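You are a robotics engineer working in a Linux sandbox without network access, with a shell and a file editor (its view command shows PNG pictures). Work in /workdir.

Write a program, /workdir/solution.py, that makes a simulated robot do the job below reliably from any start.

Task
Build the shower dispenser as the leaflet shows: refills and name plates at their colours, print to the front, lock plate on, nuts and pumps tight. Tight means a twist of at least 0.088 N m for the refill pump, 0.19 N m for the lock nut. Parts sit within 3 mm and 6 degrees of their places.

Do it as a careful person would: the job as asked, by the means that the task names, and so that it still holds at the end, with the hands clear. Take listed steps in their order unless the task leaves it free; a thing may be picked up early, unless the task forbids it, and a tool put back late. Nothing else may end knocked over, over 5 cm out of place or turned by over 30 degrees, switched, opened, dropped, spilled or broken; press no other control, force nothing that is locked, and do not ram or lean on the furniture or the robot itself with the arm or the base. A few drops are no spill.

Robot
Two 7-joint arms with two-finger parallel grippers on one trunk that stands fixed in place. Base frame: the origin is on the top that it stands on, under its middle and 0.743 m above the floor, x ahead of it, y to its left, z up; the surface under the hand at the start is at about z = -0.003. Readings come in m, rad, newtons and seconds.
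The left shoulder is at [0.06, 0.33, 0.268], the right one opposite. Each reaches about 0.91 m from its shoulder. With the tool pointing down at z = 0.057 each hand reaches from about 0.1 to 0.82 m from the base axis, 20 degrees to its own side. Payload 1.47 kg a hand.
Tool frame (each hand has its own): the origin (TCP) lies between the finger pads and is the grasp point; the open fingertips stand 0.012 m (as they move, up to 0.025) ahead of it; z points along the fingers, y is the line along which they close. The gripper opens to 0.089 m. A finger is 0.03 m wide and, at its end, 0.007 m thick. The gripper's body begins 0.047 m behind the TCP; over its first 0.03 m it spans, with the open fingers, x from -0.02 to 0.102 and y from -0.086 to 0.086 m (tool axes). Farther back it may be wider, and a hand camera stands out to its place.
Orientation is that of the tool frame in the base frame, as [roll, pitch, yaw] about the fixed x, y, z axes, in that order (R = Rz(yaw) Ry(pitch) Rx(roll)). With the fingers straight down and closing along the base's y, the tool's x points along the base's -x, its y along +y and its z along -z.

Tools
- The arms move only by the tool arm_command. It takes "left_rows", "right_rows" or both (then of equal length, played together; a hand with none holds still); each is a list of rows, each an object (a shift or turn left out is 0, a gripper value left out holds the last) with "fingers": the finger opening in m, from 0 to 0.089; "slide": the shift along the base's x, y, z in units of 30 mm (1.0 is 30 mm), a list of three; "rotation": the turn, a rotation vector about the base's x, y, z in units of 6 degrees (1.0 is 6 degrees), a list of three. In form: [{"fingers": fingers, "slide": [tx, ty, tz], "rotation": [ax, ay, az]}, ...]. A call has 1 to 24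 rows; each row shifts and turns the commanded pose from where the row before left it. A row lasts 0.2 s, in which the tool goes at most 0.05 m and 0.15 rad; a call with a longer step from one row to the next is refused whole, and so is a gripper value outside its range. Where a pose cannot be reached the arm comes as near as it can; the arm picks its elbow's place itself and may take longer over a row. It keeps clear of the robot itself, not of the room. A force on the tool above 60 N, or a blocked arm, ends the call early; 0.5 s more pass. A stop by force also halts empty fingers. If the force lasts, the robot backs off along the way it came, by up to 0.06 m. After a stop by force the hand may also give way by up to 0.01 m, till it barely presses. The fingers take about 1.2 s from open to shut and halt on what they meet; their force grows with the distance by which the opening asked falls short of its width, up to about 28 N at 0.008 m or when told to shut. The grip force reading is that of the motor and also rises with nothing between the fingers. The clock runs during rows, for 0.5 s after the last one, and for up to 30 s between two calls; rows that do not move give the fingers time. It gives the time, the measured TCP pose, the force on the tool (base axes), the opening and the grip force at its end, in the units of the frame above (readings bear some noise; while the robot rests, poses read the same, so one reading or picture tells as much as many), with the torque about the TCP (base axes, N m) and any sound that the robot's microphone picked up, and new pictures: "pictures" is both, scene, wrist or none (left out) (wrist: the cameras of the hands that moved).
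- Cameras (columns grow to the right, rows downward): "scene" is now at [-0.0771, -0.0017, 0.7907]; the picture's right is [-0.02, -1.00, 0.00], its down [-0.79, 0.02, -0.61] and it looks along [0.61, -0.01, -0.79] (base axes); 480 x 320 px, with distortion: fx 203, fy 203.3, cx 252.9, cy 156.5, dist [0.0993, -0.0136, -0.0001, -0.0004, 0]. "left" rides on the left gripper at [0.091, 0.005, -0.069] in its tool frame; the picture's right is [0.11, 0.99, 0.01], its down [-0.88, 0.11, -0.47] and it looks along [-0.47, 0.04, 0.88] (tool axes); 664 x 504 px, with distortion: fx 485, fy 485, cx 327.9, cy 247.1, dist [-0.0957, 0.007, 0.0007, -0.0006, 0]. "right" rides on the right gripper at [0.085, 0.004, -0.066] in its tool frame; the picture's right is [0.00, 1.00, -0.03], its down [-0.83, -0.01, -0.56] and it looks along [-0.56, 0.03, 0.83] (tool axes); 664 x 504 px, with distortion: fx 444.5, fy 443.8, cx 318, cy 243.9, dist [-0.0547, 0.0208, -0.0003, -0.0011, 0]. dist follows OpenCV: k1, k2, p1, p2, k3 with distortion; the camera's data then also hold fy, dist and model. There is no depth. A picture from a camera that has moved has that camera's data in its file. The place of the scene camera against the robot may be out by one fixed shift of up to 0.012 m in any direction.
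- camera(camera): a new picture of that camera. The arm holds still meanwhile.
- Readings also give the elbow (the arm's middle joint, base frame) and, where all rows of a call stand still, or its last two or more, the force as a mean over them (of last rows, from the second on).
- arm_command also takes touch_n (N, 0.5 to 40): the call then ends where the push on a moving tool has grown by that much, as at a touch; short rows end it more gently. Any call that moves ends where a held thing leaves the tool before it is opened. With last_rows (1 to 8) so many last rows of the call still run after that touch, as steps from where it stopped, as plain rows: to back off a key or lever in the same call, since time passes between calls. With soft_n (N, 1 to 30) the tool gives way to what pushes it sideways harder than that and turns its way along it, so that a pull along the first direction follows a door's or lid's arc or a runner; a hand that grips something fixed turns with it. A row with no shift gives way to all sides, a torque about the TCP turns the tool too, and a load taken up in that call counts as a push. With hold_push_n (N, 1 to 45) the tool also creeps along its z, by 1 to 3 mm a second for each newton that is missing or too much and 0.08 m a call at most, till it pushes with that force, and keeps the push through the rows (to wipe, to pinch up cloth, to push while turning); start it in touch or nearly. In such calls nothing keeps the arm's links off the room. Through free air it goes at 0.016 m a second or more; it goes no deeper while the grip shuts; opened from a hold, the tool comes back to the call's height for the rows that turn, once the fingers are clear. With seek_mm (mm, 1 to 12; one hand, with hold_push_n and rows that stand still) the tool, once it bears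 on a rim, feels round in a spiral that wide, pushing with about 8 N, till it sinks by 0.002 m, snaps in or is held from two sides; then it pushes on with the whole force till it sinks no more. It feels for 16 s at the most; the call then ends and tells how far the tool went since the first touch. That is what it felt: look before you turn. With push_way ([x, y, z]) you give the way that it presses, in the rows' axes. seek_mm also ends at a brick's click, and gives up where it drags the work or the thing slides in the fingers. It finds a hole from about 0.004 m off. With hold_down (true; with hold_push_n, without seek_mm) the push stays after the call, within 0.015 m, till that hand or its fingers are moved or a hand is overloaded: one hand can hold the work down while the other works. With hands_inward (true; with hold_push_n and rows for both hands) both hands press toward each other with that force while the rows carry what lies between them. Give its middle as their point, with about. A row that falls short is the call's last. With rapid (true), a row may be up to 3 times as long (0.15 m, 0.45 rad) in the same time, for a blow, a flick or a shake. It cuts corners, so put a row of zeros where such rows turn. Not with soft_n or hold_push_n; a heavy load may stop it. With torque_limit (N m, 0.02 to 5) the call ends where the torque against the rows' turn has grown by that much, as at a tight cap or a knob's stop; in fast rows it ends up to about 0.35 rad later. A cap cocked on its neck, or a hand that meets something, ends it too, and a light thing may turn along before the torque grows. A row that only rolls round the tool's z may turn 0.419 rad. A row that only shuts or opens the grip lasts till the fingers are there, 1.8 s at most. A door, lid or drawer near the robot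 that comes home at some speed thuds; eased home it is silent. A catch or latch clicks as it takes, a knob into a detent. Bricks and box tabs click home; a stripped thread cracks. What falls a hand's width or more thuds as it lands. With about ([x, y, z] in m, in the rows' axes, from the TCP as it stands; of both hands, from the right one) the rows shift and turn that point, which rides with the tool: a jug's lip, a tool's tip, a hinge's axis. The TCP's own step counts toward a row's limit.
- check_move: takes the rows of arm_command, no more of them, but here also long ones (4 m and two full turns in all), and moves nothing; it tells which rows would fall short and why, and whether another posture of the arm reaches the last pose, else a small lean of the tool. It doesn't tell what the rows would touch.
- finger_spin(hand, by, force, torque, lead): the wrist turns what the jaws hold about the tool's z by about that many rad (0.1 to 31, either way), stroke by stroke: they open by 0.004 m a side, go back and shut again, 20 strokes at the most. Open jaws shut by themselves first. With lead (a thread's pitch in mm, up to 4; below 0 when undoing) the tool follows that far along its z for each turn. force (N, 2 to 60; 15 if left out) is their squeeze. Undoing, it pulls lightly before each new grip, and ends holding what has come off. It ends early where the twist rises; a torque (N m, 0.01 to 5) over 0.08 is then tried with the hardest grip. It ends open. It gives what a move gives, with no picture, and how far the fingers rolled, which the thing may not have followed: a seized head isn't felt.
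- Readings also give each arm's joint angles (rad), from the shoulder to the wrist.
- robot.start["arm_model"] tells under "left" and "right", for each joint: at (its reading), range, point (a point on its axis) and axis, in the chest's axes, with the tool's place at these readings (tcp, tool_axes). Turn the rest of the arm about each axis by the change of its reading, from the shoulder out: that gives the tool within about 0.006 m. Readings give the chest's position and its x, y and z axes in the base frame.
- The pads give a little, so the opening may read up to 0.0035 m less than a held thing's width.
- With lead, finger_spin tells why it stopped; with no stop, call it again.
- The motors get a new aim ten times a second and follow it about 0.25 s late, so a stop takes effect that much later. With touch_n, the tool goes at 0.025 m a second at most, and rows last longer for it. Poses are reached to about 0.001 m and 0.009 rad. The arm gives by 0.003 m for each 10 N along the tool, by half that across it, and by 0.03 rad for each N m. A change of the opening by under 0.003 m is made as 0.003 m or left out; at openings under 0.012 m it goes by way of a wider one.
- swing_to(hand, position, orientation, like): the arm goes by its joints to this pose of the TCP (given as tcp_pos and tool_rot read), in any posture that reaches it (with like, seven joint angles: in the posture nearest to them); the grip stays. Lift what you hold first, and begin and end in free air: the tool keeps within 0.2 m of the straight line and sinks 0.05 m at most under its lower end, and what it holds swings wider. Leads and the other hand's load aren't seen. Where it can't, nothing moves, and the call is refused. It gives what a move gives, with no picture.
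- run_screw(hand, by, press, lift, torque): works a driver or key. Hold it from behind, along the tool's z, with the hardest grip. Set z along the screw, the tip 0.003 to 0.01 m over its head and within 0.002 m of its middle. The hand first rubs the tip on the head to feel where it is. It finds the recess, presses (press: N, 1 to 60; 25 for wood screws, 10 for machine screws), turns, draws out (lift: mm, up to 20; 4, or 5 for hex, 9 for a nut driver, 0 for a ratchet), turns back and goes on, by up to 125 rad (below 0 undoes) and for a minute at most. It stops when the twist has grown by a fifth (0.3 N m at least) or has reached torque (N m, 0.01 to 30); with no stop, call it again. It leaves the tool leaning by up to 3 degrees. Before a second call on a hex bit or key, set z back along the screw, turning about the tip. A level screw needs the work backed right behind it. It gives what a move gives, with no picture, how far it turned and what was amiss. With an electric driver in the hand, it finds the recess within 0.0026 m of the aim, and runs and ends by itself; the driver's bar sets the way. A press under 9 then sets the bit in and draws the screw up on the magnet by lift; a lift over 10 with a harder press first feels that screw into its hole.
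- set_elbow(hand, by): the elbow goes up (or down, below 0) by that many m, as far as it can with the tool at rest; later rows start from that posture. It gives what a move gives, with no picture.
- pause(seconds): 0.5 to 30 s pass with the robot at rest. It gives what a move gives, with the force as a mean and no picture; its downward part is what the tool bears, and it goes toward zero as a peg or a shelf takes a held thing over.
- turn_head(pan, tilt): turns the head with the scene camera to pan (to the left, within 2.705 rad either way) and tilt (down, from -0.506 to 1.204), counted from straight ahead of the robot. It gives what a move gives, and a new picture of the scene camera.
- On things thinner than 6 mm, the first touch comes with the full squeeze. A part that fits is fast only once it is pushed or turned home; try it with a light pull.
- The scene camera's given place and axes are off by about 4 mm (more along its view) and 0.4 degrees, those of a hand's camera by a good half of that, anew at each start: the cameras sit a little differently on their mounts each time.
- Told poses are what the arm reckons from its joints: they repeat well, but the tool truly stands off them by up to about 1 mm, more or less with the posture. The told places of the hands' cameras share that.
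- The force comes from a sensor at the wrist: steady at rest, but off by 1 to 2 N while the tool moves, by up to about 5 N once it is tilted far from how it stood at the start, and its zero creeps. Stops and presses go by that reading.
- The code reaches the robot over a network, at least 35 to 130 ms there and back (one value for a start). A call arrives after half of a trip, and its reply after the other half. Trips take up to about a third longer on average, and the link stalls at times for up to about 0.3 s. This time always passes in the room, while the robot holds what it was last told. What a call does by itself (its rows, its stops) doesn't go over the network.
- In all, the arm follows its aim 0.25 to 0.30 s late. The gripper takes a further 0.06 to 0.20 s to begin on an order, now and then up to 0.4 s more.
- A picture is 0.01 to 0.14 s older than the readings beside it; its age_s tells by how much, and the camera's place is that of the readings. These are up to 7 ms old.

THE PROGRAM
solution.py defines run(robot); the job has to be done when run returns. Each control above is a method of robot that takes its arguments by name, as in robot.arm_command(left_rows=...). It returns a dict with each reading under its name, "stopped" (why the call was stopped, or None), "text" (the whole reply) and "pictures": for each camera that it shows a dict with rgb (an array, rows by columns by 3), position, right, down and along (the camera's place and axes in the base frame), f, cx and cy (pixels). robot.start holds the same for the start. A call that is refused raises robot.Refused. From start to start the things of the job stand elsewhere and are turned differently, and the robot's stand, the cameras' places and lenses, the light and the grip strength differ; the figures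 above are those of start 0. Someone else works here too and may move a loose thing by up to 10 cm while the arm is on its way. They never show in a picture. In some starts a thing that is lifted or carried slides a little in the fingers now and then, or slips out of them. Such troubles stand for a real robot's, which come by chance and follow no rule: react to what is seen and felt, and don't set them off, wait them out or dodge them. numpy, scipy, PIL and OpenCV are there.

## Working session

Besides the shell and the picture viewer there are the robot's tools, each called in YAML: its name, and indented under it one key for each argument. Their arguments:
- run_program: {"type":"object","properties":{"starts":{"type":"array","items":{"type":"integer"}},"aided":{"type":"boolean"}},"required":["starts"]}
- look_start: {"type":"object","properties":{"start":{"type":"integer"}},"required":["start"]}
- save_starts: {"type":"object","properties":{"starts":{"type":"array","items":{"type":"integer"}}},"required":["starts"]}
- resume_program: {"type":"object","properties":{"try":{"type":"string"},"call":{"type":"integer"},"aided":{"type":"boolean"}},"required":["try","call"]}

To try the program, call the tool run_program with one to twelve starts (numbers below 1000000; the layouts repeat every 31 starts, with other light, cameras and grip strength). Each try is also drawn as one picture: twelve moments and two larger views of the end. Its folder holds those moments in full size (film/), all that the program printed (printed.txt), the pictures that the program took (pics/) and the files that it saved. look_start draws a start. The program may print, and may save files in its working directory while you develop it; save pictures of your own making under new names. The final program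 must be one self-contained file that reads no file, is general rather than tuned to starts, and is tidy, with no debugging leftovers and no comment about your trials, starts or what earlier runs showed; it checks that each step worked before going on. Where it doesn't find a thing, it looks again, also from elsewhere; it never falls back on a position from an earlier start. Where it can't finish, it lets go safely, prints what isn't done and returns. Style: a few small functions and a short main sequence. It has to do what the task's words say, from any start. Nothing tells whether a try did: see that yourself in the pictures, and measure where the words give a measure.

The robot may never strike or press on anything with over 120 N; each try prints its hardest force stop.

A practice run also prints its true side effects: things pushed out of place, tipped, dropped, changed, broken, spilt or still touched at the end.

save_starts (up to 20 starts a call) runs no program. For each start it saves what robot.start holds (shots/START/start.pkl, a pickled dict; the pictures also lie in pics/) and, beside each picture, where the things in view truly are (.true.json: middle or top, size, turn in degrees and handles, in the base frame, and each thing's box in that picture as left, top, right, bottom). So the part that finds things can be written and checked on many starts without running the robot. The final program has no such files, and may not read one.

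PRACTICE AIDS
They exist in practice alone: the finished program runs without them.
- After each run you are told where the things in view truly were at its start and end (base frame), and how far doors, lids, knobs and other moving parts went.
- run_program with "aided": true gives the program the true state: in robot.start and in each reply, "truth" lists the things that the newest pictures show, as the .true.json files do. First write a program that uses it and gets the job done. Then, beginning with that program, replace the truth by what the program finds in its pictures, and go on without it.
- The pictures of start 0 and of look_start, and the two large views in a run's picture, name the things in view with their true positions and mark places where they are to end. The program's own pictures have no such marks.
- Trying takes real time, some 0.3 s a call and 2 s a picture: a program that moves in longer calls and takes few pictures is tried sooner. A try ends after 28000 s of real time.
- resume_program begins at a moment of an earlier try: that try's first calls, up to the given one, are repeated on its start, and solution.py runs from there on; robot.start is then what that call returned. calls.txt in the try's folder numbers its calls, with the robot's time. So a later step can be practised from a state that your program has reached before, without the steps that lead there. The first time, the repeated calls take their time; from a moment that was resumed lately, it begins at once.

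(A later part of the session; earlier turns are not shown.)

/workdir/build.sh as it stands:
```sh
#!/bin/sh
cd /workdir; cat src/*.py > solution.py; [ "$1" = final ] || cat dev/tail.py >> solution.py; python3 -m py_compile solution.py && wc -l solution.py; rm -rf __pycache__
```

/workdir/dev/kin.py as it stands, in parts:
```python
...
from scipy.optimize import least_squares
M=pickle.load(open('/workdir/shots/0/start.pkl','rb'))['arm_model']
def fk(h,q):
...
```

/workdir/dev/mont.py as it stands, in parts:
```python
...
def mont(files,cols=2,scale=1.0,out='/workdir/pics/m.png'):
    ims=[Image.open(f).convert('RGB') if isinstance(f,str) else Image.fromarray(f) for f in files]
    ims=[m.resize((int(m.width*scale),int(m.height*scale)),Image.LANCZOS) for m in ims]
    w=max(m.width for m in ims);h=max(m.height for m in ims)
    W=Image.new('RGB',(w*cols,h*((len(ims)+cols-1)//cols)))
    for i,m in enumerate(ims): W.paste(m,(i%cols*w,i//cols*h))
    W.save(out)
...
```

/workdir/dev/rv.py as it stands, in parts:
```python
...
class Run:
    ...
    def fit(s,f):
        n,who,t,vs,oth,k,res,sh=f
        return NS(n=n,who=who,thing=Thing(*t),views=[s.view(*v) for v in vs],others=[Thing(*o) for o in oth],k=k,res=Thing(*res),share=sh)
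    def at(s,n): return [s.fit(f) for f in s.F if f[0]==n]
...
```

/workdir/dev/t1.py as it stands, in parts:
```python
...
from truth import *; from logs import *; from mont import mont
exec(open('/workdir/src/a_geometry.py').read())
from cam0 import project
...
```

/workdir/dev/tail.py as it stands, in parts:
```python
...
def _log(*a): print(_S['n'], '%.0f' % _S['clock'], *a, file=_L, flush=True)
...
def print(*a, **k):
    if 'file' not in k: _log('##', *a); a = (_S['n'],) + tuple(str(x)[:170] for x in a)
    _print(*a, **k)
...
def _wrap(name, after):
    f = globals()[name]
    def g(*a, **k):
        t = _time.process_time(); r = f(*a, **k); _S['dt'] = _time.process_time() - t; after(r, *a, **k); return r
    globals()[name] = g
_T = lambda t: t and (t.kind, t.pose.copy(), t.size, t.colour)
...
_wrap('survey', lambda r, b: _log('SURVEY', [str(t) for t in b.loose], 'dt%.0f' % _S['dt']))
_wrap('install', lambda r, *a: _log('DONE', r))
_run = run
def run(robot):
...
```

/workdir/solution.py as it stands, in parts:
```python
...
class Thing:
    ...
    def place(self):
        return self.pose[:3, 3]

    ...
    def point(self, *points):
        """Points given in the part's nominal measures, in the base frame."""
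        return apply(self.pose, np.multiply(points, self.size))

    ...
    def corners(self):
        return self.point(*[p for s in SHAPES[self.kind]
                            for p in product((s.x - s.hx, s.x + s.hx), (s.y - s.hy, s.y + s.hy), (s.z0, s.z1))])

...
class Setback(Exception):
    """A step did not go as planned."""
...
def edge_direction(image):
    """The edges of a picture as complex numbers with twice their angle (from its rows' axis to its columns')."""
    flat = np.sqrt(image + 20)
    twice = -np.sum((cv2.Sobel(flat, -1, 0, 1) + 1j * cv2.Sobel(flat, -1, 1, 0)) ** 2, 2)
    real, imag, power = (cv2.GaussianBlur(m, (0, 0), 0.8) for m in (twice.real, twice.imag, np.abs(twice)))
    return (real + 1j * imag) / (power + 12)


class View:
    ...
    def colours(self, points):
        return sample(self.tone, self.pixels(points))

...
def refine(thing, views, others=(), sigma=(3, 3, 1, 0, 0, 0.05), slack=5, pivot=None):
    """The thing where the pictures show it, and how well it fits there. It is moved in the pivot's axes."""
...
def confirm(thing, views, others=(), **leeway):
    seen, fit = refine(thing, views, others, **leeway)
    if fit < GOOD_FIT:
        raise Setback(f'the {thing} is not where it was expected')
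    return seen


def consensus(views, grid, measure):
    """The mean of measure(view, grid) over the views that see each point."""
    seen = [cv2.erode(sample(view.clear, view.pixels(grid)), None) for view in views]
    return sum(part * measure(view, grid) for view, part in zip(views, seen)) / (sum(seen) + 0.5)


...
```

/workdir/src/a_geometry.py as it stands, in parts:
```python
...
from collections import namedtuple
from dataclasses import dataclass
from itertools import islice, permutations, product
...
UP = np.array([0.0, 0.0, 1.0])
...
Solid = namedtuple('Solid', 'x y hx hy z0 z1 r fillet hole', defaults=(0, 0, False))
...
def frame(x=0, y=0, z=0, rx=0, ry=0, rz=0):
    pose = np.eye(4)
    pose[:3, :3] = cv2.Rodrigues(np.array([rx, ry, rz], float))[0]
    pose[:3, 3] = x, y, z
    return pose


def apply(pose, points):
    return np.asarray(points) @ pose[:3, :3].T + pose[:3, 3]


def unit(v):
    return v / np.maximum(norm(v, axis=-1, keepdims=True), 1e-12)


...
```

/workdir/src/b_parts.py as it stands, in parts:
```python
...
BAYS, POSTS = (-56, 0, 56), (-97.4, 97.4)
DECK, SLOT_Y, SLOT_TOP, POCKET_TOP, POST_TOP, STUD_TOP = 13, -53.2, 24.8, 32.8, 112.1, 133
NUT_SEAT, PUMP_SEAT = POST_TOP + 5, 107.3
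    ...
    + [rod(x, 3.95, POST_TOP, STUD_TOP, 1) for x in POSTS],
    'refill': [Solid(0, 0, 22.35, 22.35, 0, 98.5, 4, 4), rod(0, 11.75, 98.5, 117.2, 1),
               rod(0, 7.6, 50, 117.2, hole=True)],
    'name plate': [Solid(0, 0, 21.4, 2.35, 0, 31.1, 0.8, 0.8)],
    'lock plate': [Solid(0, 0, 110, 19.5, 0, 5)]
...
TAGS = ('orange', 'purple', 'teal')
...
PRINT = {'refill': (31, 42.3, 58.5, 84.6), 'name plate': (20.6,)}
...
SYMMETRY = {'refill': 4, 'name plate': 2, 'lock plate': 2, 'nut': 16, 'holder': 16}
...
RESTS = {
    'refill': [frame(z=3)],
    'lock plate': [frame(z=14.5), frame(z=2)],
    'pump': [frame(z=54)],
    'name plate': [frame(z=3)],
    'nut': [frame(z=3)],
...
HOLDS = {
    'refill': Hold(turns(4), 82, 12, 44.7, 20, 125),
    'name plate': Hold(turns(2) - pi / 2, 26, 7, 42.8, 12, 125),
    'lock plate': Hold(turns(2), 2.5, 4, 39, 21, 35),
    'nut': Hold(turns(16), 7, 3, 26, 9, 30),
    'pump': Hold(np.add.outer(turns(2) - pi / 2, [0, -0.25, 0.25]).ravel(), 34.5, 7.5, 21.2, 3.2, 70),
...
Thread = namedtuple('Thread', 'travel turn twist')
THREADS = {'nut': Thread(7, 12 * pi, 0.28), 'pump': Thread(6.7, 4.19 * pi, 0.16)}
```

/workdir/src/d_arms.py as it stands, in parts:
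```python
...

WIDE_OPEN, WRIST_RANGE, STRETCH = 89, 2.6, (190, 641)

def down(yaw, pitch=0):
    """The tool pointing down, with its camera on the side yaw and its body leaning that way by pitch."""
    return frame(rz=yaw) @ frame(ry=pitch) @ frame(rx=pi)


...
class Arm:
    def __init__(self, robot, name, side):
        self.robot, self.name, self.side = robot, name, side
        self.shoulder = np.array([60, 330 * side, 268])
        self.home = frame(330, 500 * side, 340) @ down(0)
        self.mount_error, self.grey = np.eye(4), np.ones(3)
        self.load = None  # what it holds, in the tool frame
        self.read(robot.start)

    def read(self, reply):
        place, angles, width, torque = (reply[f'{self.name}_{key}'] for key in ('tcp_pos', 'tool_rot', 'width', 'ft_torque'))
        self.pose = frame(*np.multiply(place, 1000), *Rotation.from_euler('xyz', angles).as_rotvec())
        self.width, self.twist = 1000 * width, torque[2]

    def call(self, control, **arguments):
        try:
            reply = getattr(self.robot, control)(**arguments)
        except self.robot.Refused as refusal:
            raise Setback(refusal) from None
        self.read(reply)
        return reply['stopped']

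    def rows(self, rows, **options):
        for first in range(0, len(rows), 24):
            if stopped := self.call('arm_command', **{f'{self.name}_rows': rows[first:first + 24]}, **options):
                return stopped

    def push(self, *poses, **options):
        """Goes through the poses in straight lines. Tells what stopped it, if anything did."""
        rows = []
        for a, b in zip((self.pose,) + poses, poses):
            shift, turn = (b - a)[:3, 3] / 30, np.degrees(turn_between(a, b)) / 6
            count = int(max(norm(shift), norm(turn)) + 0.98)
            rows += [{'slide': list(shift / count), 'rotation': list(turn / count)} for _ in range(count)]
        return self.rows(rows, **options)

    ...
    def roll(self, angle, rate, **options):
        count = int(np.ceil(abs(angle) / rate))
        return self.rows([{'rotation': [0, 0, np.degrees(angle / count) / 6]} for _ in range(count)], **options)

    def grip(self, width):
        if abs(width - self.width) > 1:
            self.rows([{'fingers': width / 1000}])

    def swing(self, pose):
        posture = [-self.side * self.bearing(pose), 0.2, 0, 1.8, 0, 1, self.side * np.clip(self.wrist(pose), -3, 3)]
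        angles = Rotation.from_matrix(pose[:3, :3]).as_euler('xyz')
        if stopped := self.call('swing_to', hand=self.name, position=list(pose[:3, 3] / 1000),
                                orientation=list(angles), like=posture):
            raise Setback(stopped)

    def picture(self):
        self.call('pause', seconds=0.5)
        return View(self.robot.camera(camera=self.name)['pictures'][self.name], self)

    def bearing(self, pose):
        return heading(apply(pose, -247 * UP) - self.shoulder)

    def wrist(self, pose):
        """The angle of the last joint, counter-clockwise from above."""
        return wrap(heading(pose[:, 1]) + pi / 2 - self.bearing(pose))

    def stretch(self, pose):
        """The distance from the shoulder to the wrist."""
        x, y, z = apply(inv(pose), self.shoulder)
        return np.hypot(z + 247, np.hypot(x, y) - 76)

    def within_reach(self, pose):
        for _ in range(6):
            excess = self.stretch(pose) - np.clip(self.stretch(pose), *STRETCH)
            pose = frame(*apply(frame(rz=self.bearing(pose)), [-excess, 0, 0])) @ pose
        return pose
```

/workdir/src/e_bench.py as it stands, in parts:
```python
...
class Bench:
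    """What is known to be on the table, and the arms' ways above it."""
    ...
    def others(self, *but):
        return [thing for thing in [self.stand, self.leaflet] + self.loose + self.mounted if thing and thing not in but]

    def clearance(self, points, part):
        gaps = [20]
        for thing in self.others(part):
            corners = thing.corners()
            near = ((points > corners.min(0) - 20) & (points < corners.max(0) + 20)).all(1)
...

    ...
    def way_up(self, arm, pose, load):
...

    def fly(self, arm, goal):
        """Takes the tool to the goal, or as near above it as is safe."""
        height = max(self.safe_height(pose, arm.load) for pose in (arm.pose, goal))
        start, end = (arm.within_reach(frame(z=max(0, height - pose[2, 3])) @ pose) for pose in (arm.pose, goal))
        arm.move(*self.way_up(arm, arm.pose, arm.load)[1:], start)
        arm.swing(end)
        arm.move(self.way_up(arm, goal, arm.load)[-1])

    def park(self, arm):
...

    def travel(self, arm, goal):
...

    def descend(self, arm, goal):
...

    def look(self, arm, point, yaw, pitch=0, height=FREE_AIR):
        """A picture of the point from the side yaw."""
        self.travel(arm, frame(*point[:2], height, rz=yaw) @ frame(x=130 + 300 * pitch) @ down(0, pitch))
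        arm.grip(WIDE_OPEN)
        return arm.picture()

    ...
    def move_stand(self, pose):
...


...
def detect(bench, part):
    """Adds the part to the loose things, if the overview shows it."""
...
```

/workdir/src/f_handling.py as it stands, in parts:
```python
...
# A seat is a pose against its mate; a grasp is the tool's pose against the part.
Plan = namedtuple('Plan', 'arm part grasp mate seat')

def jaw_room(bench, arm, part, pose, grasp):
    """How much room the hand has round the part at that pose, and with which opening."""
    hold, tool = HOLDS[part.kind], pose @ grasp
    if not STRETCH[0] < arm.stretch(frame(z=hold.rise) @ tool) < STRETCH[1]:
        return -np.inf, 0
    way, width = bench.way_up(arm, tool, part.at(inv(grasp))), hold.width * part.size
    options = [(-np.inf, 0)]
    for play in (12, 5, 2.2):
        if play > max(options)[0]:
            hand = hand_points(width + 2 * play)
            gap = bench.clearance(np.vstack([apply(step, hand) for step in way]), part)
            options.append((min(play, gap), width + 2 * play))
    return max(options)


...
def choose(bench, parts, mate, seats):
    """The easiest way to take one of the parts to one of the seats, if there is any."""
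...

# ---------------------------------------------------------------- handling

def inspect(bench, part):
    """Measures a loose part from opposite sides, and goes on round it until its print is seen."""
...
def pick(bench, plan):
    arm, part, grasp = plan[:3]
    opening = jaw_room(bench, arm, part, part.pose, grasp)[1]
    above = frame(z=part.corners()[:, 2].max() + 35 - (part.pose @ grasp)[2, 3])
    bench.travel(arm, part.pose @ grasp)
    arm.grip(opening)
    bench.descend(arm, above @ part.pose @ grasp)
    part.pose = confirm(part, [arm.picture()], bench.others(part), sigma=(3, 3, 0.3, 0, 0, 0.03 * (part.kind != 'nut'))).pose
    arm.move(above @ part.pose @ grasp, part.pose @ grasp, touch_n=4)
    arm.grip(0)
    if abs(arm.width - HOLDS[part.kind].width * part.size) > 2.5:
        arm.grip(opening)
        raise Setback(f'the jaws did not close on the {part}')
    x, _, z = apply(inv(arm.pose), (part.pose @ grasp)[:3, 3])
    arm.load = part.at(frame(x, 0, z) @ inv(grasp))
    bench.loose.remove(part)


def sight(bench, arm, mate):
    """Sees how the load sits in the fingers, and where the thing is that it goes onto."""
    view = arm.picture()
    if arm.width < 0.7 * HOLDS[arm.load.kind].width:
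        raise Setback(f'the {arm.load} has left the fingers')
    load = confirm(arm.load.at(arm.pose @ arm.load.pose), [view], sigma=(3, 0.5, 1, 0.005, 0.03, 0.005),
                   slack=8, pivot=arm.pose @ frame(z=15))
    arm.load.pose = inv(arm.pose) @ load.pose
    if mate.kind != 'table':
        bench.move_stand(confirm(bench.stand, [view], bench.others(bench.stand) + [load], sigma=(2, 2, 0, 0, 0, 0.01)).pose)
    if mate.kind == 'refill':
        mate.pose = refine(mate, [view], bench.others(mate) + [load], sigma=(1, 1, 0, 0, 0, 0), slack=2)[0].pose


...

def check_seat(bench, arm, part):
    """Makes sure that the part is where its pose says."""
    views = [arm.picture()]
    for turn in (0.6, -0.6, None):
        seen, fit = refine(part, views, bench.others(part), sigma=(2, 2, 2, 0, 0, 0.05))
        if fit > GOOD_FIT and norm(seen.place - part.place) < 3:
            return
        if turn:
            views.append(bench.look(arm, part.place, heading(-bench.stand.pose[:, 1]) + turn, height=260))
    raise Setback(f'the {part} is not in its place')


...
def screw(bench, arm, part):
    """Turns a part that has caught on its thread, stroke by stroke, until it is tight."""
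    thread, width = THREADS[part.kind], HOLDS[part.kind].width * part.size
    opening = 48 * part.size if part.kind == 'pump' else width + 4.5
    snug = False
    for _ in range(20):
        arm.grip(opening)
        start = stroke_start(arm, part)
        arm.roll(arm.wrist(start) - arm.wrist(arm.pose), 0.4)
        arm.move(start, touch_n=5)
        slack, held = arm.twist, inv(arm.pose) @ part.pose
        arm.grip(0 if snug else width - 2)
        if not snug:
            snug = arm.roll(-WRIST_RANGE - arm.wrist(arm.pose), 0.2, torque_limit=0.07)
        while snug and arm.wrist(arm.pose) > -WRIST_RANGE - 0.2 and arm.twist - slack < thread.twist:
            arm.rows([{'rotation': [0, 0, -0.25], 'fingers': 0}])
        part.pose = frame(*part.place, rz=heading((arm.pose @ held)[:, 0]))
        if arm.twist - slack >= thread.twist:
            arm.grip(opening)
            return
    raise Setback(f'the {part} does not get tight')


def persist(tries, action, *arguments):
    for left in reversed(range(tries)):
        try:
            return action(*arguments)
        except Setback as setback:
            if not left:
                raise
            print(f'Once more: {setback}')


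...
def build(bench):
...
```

```bash
cd /workdir/src && cat > ../dev/ed.py <<'E'
def sub(f,*pairs):
    p='/workdir/'+(f if '/' in f else 'src/'+f);s=open(p).read()
    for a,b in zip(pairs[::2],pairs[1::2]):
        assert s.count(a)==1,(s.count(a),a)
        s=s.replace(a,b)
    open(p,'w').write(s)
def between(f,a,b,new):
    p='/workdir/'+(f if '/' in f else 'src/'+f);s=open(p).read();i=s.index(a);j=s.index(b,i) if b else len(s)
    open(p,'w').write(s[:i]+new+s[j:])
E
PYTHONPATH=../dev python3 -B - <<'E'
from ed import *
sub('b_parts.py',"Solid(0, 0, 21.4, 2.35, 0, 31.1, 0.8, 0.8)","Solid(0, 0, 21.6, 2.4, 0, 31.3, 0.8, 0.8)","22.35, 22.35","22.5, 22.5","82, 12, 44.7","82, 12, 45.1","26, 7, 42.8","26, 7, 43.2","2.5, 4, 39,","2.5, 4, 39.3,")
sub('d_arms.py',"WIDE_OPEN, WRIST_RANGE, STRETCH = 89, 2.6, (190, 641)","""WIDE_OPEN, WRIST_RANGE = 89, 2.6
# An arm keeps its wrist within these distances of its shoulder, and turns outwards by no more than this.
NEAREST, FARTHEST, OUTWARDS = 225, 641, 0.22""",
"frame(330, 500 * side, 340) @ down(0)","frame(290, 370 * side, 380) @ down(0.8 * side)",
"        self.read(robot.start)\n","        self.read(robot.start)\n        self.aim = self.pose\n",
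"""        self.read(reply)
        return""","""        self.read(reply)
        if reply['stopped'] or norm((self.pose - self.aim)[:3, 3]) > 4:
            self.aim = self.pose
        return""",
"zip((self.pose,) + poses, poses)","zip((self.aim,) + poses, poses)",
"+ 0.98)","+ 0.999)",
"        return self.rows(rows, **options)","        self.aim = poses[-1]\n        return self.rows(rows, **options)",
"        count = int(np.ceil(abs(angle) / rate))\n","        count = int(np.ceil(abs(angle) / rate))\n        self.aim = self.aim @ frame(rz=-angle)\n",
"        if stopped := self.call('swing_to'","        self.aim = pose\n        if stopped := self.call('swing_to'",
"            excess = self.stretch(pose) - np.clip(self.stretch(pose), *STRETCH)\n            pose = frame(*apply(frame(rz=self.bearing(pose)), [-excess, 0, 0])) @ pose",
"""            outwards = (apply(pose, -247 * UP) - self.shoulder)[:2]
            excess = max(0, self.stretch(pose) - FARTHEST) + min(0, norm(outwards) - NEAREST)
            pose = frame(*-excess * unit(outwards)) @ pose""")
sub('e_bench.py',"for pose in (arm.pose, goal))\n        start","for pose in (arm.aim, goal))\n        start","for pose in (arm.pose, goal))","for pose in (arm.aim, goal))","self.way_up(arm, arm.pose, arm.load)","self.way_up(arm, arm.aim, arm.load)",
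"        self.travel(arm, frame(*point[:2], height, rz=yaw) @ frame(x=130 + 300 * pitch) @ down(0, pitch))\n",
"""        pose = frame(*point[:2], height, rz=yaw) @ frame(x=130 + 300 * pitch) @ down(0, pitch)
        while arm.side * arm.bearing(pose) > OUTWARDS:
            pose = frame(y=-5 * arm.side) @ pose
        self.travel(arm, pose)
""")
open('e_bench.py','a').write('''

def free_spots(bench):
    """Places on the table, the plainest first."""
    grid = np.moveaxis(np.mgrid[320:680:4, -360:360:4, 0:1][..., 0], 0, -1) + UP * bench.stand.place[2]
    edges = np.abs(consensus(bench.overview, grid, lambda view, at: edge_direction(view.colours(at))))
    clutter = cv2.blur(edges ** 2, (19, 19))[9:-9:6, 9:-9:6].ravel()
    return grid[9:-9:6, 9:-9:6].reshape(-1, 3)[clutter.argsort()[:len(clutter) // 3]]
''')
sub('f_handling.py',"if not STRETCH[0] < arm.stretch(frame(z=hold.rise) @ tool) < STRETCH[1]:","if arm.stretch(frame(z=hold.rise) @ tool) > FARTHEST:",
"Plan = namedtuple(","Job = namedtuple('Job', 'part mate seat')\nPlan = namedtuple(",
"# ---------------------------------------------------------------- handling\n",
'''def choose_relay(bench, part, mate, seats):
    """A way to stand the part on a free spot, from where it can be taken to its seat."""
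    for spot in free_spots(bench):
        table = Thing('table', frame(*spot))
        stances = [frame(rz=yaw) for yaw in turns(1 if part.kind == 'nut' else 8)]
        while stances and (plan := choose(bench, [part], table, stances)):
            standing = part.at(table.pose @ plan.seat)
            if bench.clearance(standing.corners(), part) > 15 and choose(bench, [standing], mate, seats):
                return plan
            stances = [stance for stance in stances if stance is not plan.seat]
    raise Setback(f'no hand can take the {part} to its seat')


# ---------------------------------------------------------------- handling
''')
between('f_handling.py','def sight(','def check_seat(','''def see_load(arm):
    """Sees how the load sits in the fingers. Returns the picture and the load as it is in it."""
    view, load = arm.picture(), arm.load.at(arm.pose @ arm.load.pose)
    if arm.width < 0.7 * HOLDS[load.kind].width:
        raise Setback(f'the {load} has left the fingers')
    pivot = arm.pose @ frame(z=15)
    steady, steady_fit = refine(load, [view], sigma=(0.7, 0.3, 0, 0, 0.004, 0.003), slack=0, pivot=pivot)
    slid, slid_fit = refine(load, [view], sigma=(2, 0.3, 3, 0, 0.05, 0.003), slack=10, pivot=pivot)
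    load = slid if slid_fit > steady_fit + 0.15 else steady
    arm.load.pose = inv(arm.pose) @ load.pose
    return view, load


def take_aim(bench, arm, mate):
    view, load = see_load(arm)
    bench.move_stand(confirm(bench.stand, [view], bench.others(bench.stand) + [load], sigma=(2, 2, 0, 0, 0, 0.01)).pose)
    if mate is not bench.stand:
        mate.pose = refine(mate, [view], bench.others(mate) + [load], sigma=(1, 1, 0, 0, 0, 0), slack=2)[0].pose


def let_go(bench, arm):
    opening = jaw_room(bench, arm, arm.load, arm.pose @ arm.load.pose, inv(arm.load.pose))[1]
    arm.load = None
    arm.grip(max(opening, arm.width + 4))


def set_down(bench, arm, pose):
    """Stands the load on whatever is under that pose."""
    bench.travel(arm, pose @ inv(arm.load.pose))
    see_load(arm)
    tool = pose @ inv(arm.load.pose)
    arm.push(*bench.way_up(arm, frame(z=3) @ tool, arm.load)[::-1], tool, frame(z=-6) @ tool, touch_n=3)
    bench.loose.append(arm.load.at(arm.pose @ arm.load.pose))
    let_go(bench, arm)


def insert(bench, plan):
    """Lowers the load into its seat, feeling for it if need be, and lets go."""
    arm, entry = plan.arm, HOLDS[plan.part.kind].entry * plan.part.size

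    def tool(height):
        return frame(z=height) @ plan.mate.pose @ plan.seat @ inv(arm.load.pose)

    def height():
        return (arm.pose - tool(0))[2, 3]

    bench.travel(arm, tool(0))
    take_aim(bench, arm, plan.mate)
    bench.descend(arm, tool(entry + 12))
    take_aim(bench, arm, plan.mate)
    arm.push(tool(entry + 6), tool(entry + 3), tool(entry), tool(entry - 3), tool(1), tool(-2), touch_n=4)
    if height() > max(entry / 2, 2):
        arm.rows([{}] * 2, hold_push_n=5, seek_mm=3)
        if 2 < height() < entry - 3:
            arm.push(tool(height()), tool(-2), touch_n=6)
    if height() > max(entry / 2, 2) or norm((arm.pose - tool(0))[:2, 3]) > 5:
        raise Setback(f'the {plan.part} does not go into its seat')
    let_go(bench, arm)


''')
sub('f_handling.py',"arm.roll(arm.wrist(start) - arm.wrist(arm.pose), 0.4)","arm.roll(arm.wrist(start) - arm.wrist(arm.aim), 0.4)",
"sigma=(2, 2, 2, 0, 0, 0.05))\n        if fit","sigma=(1, 1, 0.5, 0, 0, 0.05))\n        if fit")
between('f_handling.py','def persist(',None,'')
open('g_job.py','w').write('''# ---------------------------------------------------------------- the job

def persist(tries, action, *arguments):
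    for left in reversed(range(tries)):
        try:
            return action(*arguments)
        except Setback as setback:
            if not left:
                raise
            print(f'Once more, as {setback}.')


def fetch(bench, job, may_relay):
    """Picks up a part for the job, after standing it elsewhere if that is needed and allowed."""
    kind, thread = job.part.kind, THREADS.get(job.part.kind, Thread(0, 0, 0))
    seats = [job.seat @ frame(z=thread.travel * job.part.size, rz=thread.turn + yaw)
             for yaw in turns(1 if kind in PRINT else SYMMETRY.get(kind, 1))]
    for _ in range(3):
        alike = [thing for thing in bench.loose if str(thing) == str(job.part)]
        if not alike:
            raise Setback(f'no {job.part} is to be seen')
        plan = choose(bench, alike, job.mate, seats)
        part = plan.part if plan else alike[0]
        inspect(bench, part)
        if plan := choose(bench, [part], job.mate, seats):
            pick(bench, plan)
        if plan or not may_relay:
            return plan
        relay = choose_relay(bench, part, job.mate, seats)
        pick(bench, relay)
        set_down(bench, relay.arm, relay.mate.pose @ relay.seat)
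    raise Setback(f'the {job.part} cannot be brought within reach')


def install(bench, job, may_relay):
    if plan := fetch(bench, job, may_relay):
        persist(3, insert, bench, plan)
        job.part.pose = job.mate.pose @ frame(z=(job.seat - plan.seat)[2, 3]) @ plan.seat
        if job.part.kind in THREADS:
            screw(bench, plan.arm, job.part)
        check_seat(bench, plan.arm, job.part)
        bench.wanted.remove(job.part)
        bench.mounted.append(job.part)


def free_hands(bench):
    """Puts back what a hand still holds."""
    for arm in bench.arms:
        with suppress(Setback):
            if arm.load and arm.width > 3:
                set_down(bench, arm, arm.picked_at)
        arm.load = None


def do_step(bench, jobs):
    """Fits the parts of one step of the leaflet; one that is hemmed in waits for the others."""
    jobs = sorted(jobs, key=lambda job: -(job.part.kind in THREADS) * norm((job.mate.pose @ job.seat)[:3, 3] - bench.left.shoulder))
    for attempt, job in product(range(5), jobs):
        try:
            if job.part in bench.wanted:
                install(bench, job, may_relay=attempt > 0)
        except Setback as setback:
            print(f'Looking again, as {setback}.')
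            free_hands(bench)
            survey(bench)
    if any(job.part in bench.wanted for job in jobs):
        raise Setback(f'a {jobs[0].part.kind} could not be fitted')


def leaflet_steps(stand, tags):
    def job(kind, colour, mate, *place):
        return Job(Thing(kind, frame(), stand.size, colour), mate, frame(*np.multiply(place, stand.size)))

    refills = [job('refill', tags[x], stand, x, 0, DECK) for x in BAYS]
    return [refills,
            [job('name plate', tags[x], stand, x, SLOT_Y, DECK) for x in sorted(BAYS, key=abs)],
            [job('lock plate', None, stand, 0, 0, POST_TOP)],
            [job('nut', 'brass', stand, x, 0, NUT_SEAT) for x in POSTS],
            [job('pump', None, refill.part, 0, 0, PUMP_SEAT) for refill in refills]]


def run(robot):
    bench = Bench(robot)
    try:
        tags = persist(3, get_bearings, bench)
        steps = leaflet_steps(bench.stand, tags)
        bench.wanted = [job.part for jobs in steps for job in jobs]
        survey(bench)
        for jobs in steps:
            do_step(bench, jobs)
        print('The dispenser is built.')
    except Setback as setback:
        print(f'Stopped, as {setback}. Not fitted: {", ".join(map(str, bench.wanted)) or "all parts"}.')
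    free_hands(bench)
    for arm in bench.arms:
        bench.park(arm)
''')
sub('f_handling.py',"    arm.load = part.at(frame(x, 0, z) @ inv(grasp))\n","    arm.load, arm.picked_at = part.at(frame(x, 0, z) @ inv(grasp)), part.pose\n")
sub('d_arms.py',"        self.load = None  # what it holds, in the tool frame\n","        self.load = self.picked_at = None  # what it holds (in the tool frame), and where that came from\n")
sub('a_geometry.py',"from dataclasses","from contextlib import suppress\nfrom dataclasses")
between('dev/tail.py',"_wrap('install'","_run = run",'''def _done(r, b, job, **k):
    _log('DONE' if job.part in b.mounted else 'DEFER', job.part); _save(b)
def _save(b):
    _pk.dump((_S['n'], [(a.mount_error, a.grey) for a in b.arms], _T(b.stand), _T(b.leaflet), list(map(_T, b.mounted)), list(map(_T, b.loose))), _C); _C.flush()
_C = open('states.pkl', 'wb')
_wrap('install', _done)
_wrap('free_hands', lambda r, b: (_log('FREED'), _save(b)))
_wrap('survey', lambda r, b: _save(b))
_RESUME = None
if _RESUME:
    _st = _pk.loads(_b64.b64decode(_RESUME)); _S['n'] = _st[0]; _steps = leaflet_steps; _survey = survey
    def get_bearings(b):
        for a, c in zip(b.arms, _st[1]): a.mount_error, a.grey = c
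        b.stand, b.leaflet = Thing(*_st[2]), Thing(*_st[3]); _S['b'] = b
        return dict(zip(BAYS, TAGS))
    def leaflet_steps(stand, tags):
        steps = _steps(stand, tags)
        for job in sum(steps, []):
            for m in _st[4]:
                if m[0] == job.part.kind and norm((m[1] - job.mate.pose @ job.seat)[:3, 3]) < 9: job.part.pose = m[1]; _S['b'].mounted.append(job.part)
        return steps
    def survey(b):
        b.wanted = [p for p in b.wanted if p not in b.mounted]; _survey(b)
''')
E
cat > ../dev/resume.py <<'E'
import sys,pickle,base64,os,glob
sys.argv[1]=sys.argv[1].replace('_','_start')
f=open(f'/workdir/runs/{sys.argv[1]}/states.pkl','rb');S=[]
while True:
    try: S.append(pickle.load(f))
    except EOFError: break
print([s[0] for s in S]);s=[s for s in S if s[0]==int(sys.argv[2])][0]
os.system('/workdir/build.sh');t=open('/workdir/solution.py').read()
open('/workdir/solution.py','w').write(t.replace('_RESUME = None','_RESUME = %r'%base64.b64encode(pickle.dumps(s))))
E
../build.sh; cd ../dev; cat > t10.py <<'E'
from rv import *
R=Run('020_36');F=[f for f in R.F if f[1].startswith('survey')];f=R.fit(F[0])
b=Bench(NS(start=pickle.load(open('/workdir/shots/0/start.pkl','rb'))));b.stand=f.res;b.leaflet=f.others[0];b.overview=f.views
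steps=leaflet_steps(b.stand,dict(zip(BAYS,TAGS)))
for p in sorted([j.part for j in sum(steps,[])],key=lambda p:list(RESTS).index(p.kind)): detect(b,p)
S=free_spots(b);grid=np.moveaxis(np.mgrid[200:780.,-500:500,0:1][...,0],0,-1)+UP*b.stand.place[2]
im=np.dstack([consensus(b.overview,grid,lambda v,at:v.colours(at)[...,c]) for c in range(3)]).astype(np.uint8).copy()
for i,s in enumerate(S): cv2.putText(im,str(i),(int(s[1]+492),int(s[0]-196)),0,.35,(255,0,0))
mont([im],1)
for j in steps[0][1],steps[3][0]:
    t=time.time();p=choose_relay(b,[x for x in b.loose if str(x)==str(j.part)][0],j.mate,[j.seat]);print(p.arm.name,p.mate.place,time.time()-t)
E
python3 t10.py; head -3 ../runs/020_start36/calls.txt; tail -1 ../runs/020_start36/calls.txt
```

```text
1098 solution.py
right [620.   -60.    -5.73] 0.21837210655212402
left [620.   -60.    -5.73] 0.8036513328552246
1 3.0 s swing_to
2 3.9 s arm_command
3 9.8 s swing_to
156 247.3 s arm_command
```

View /workdir/pics/m.png

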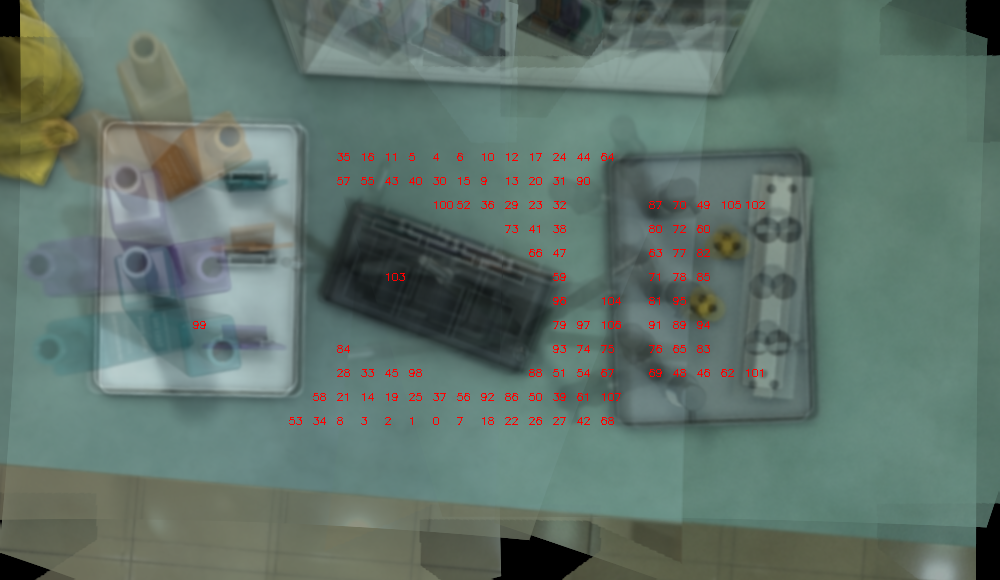

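```bash
cd /workdir; sed -i 's|\[:len(clutter) // 3\]|[:40]|' src/e_bench.py; ./build.sh
```

```text
1098 solution.py
```

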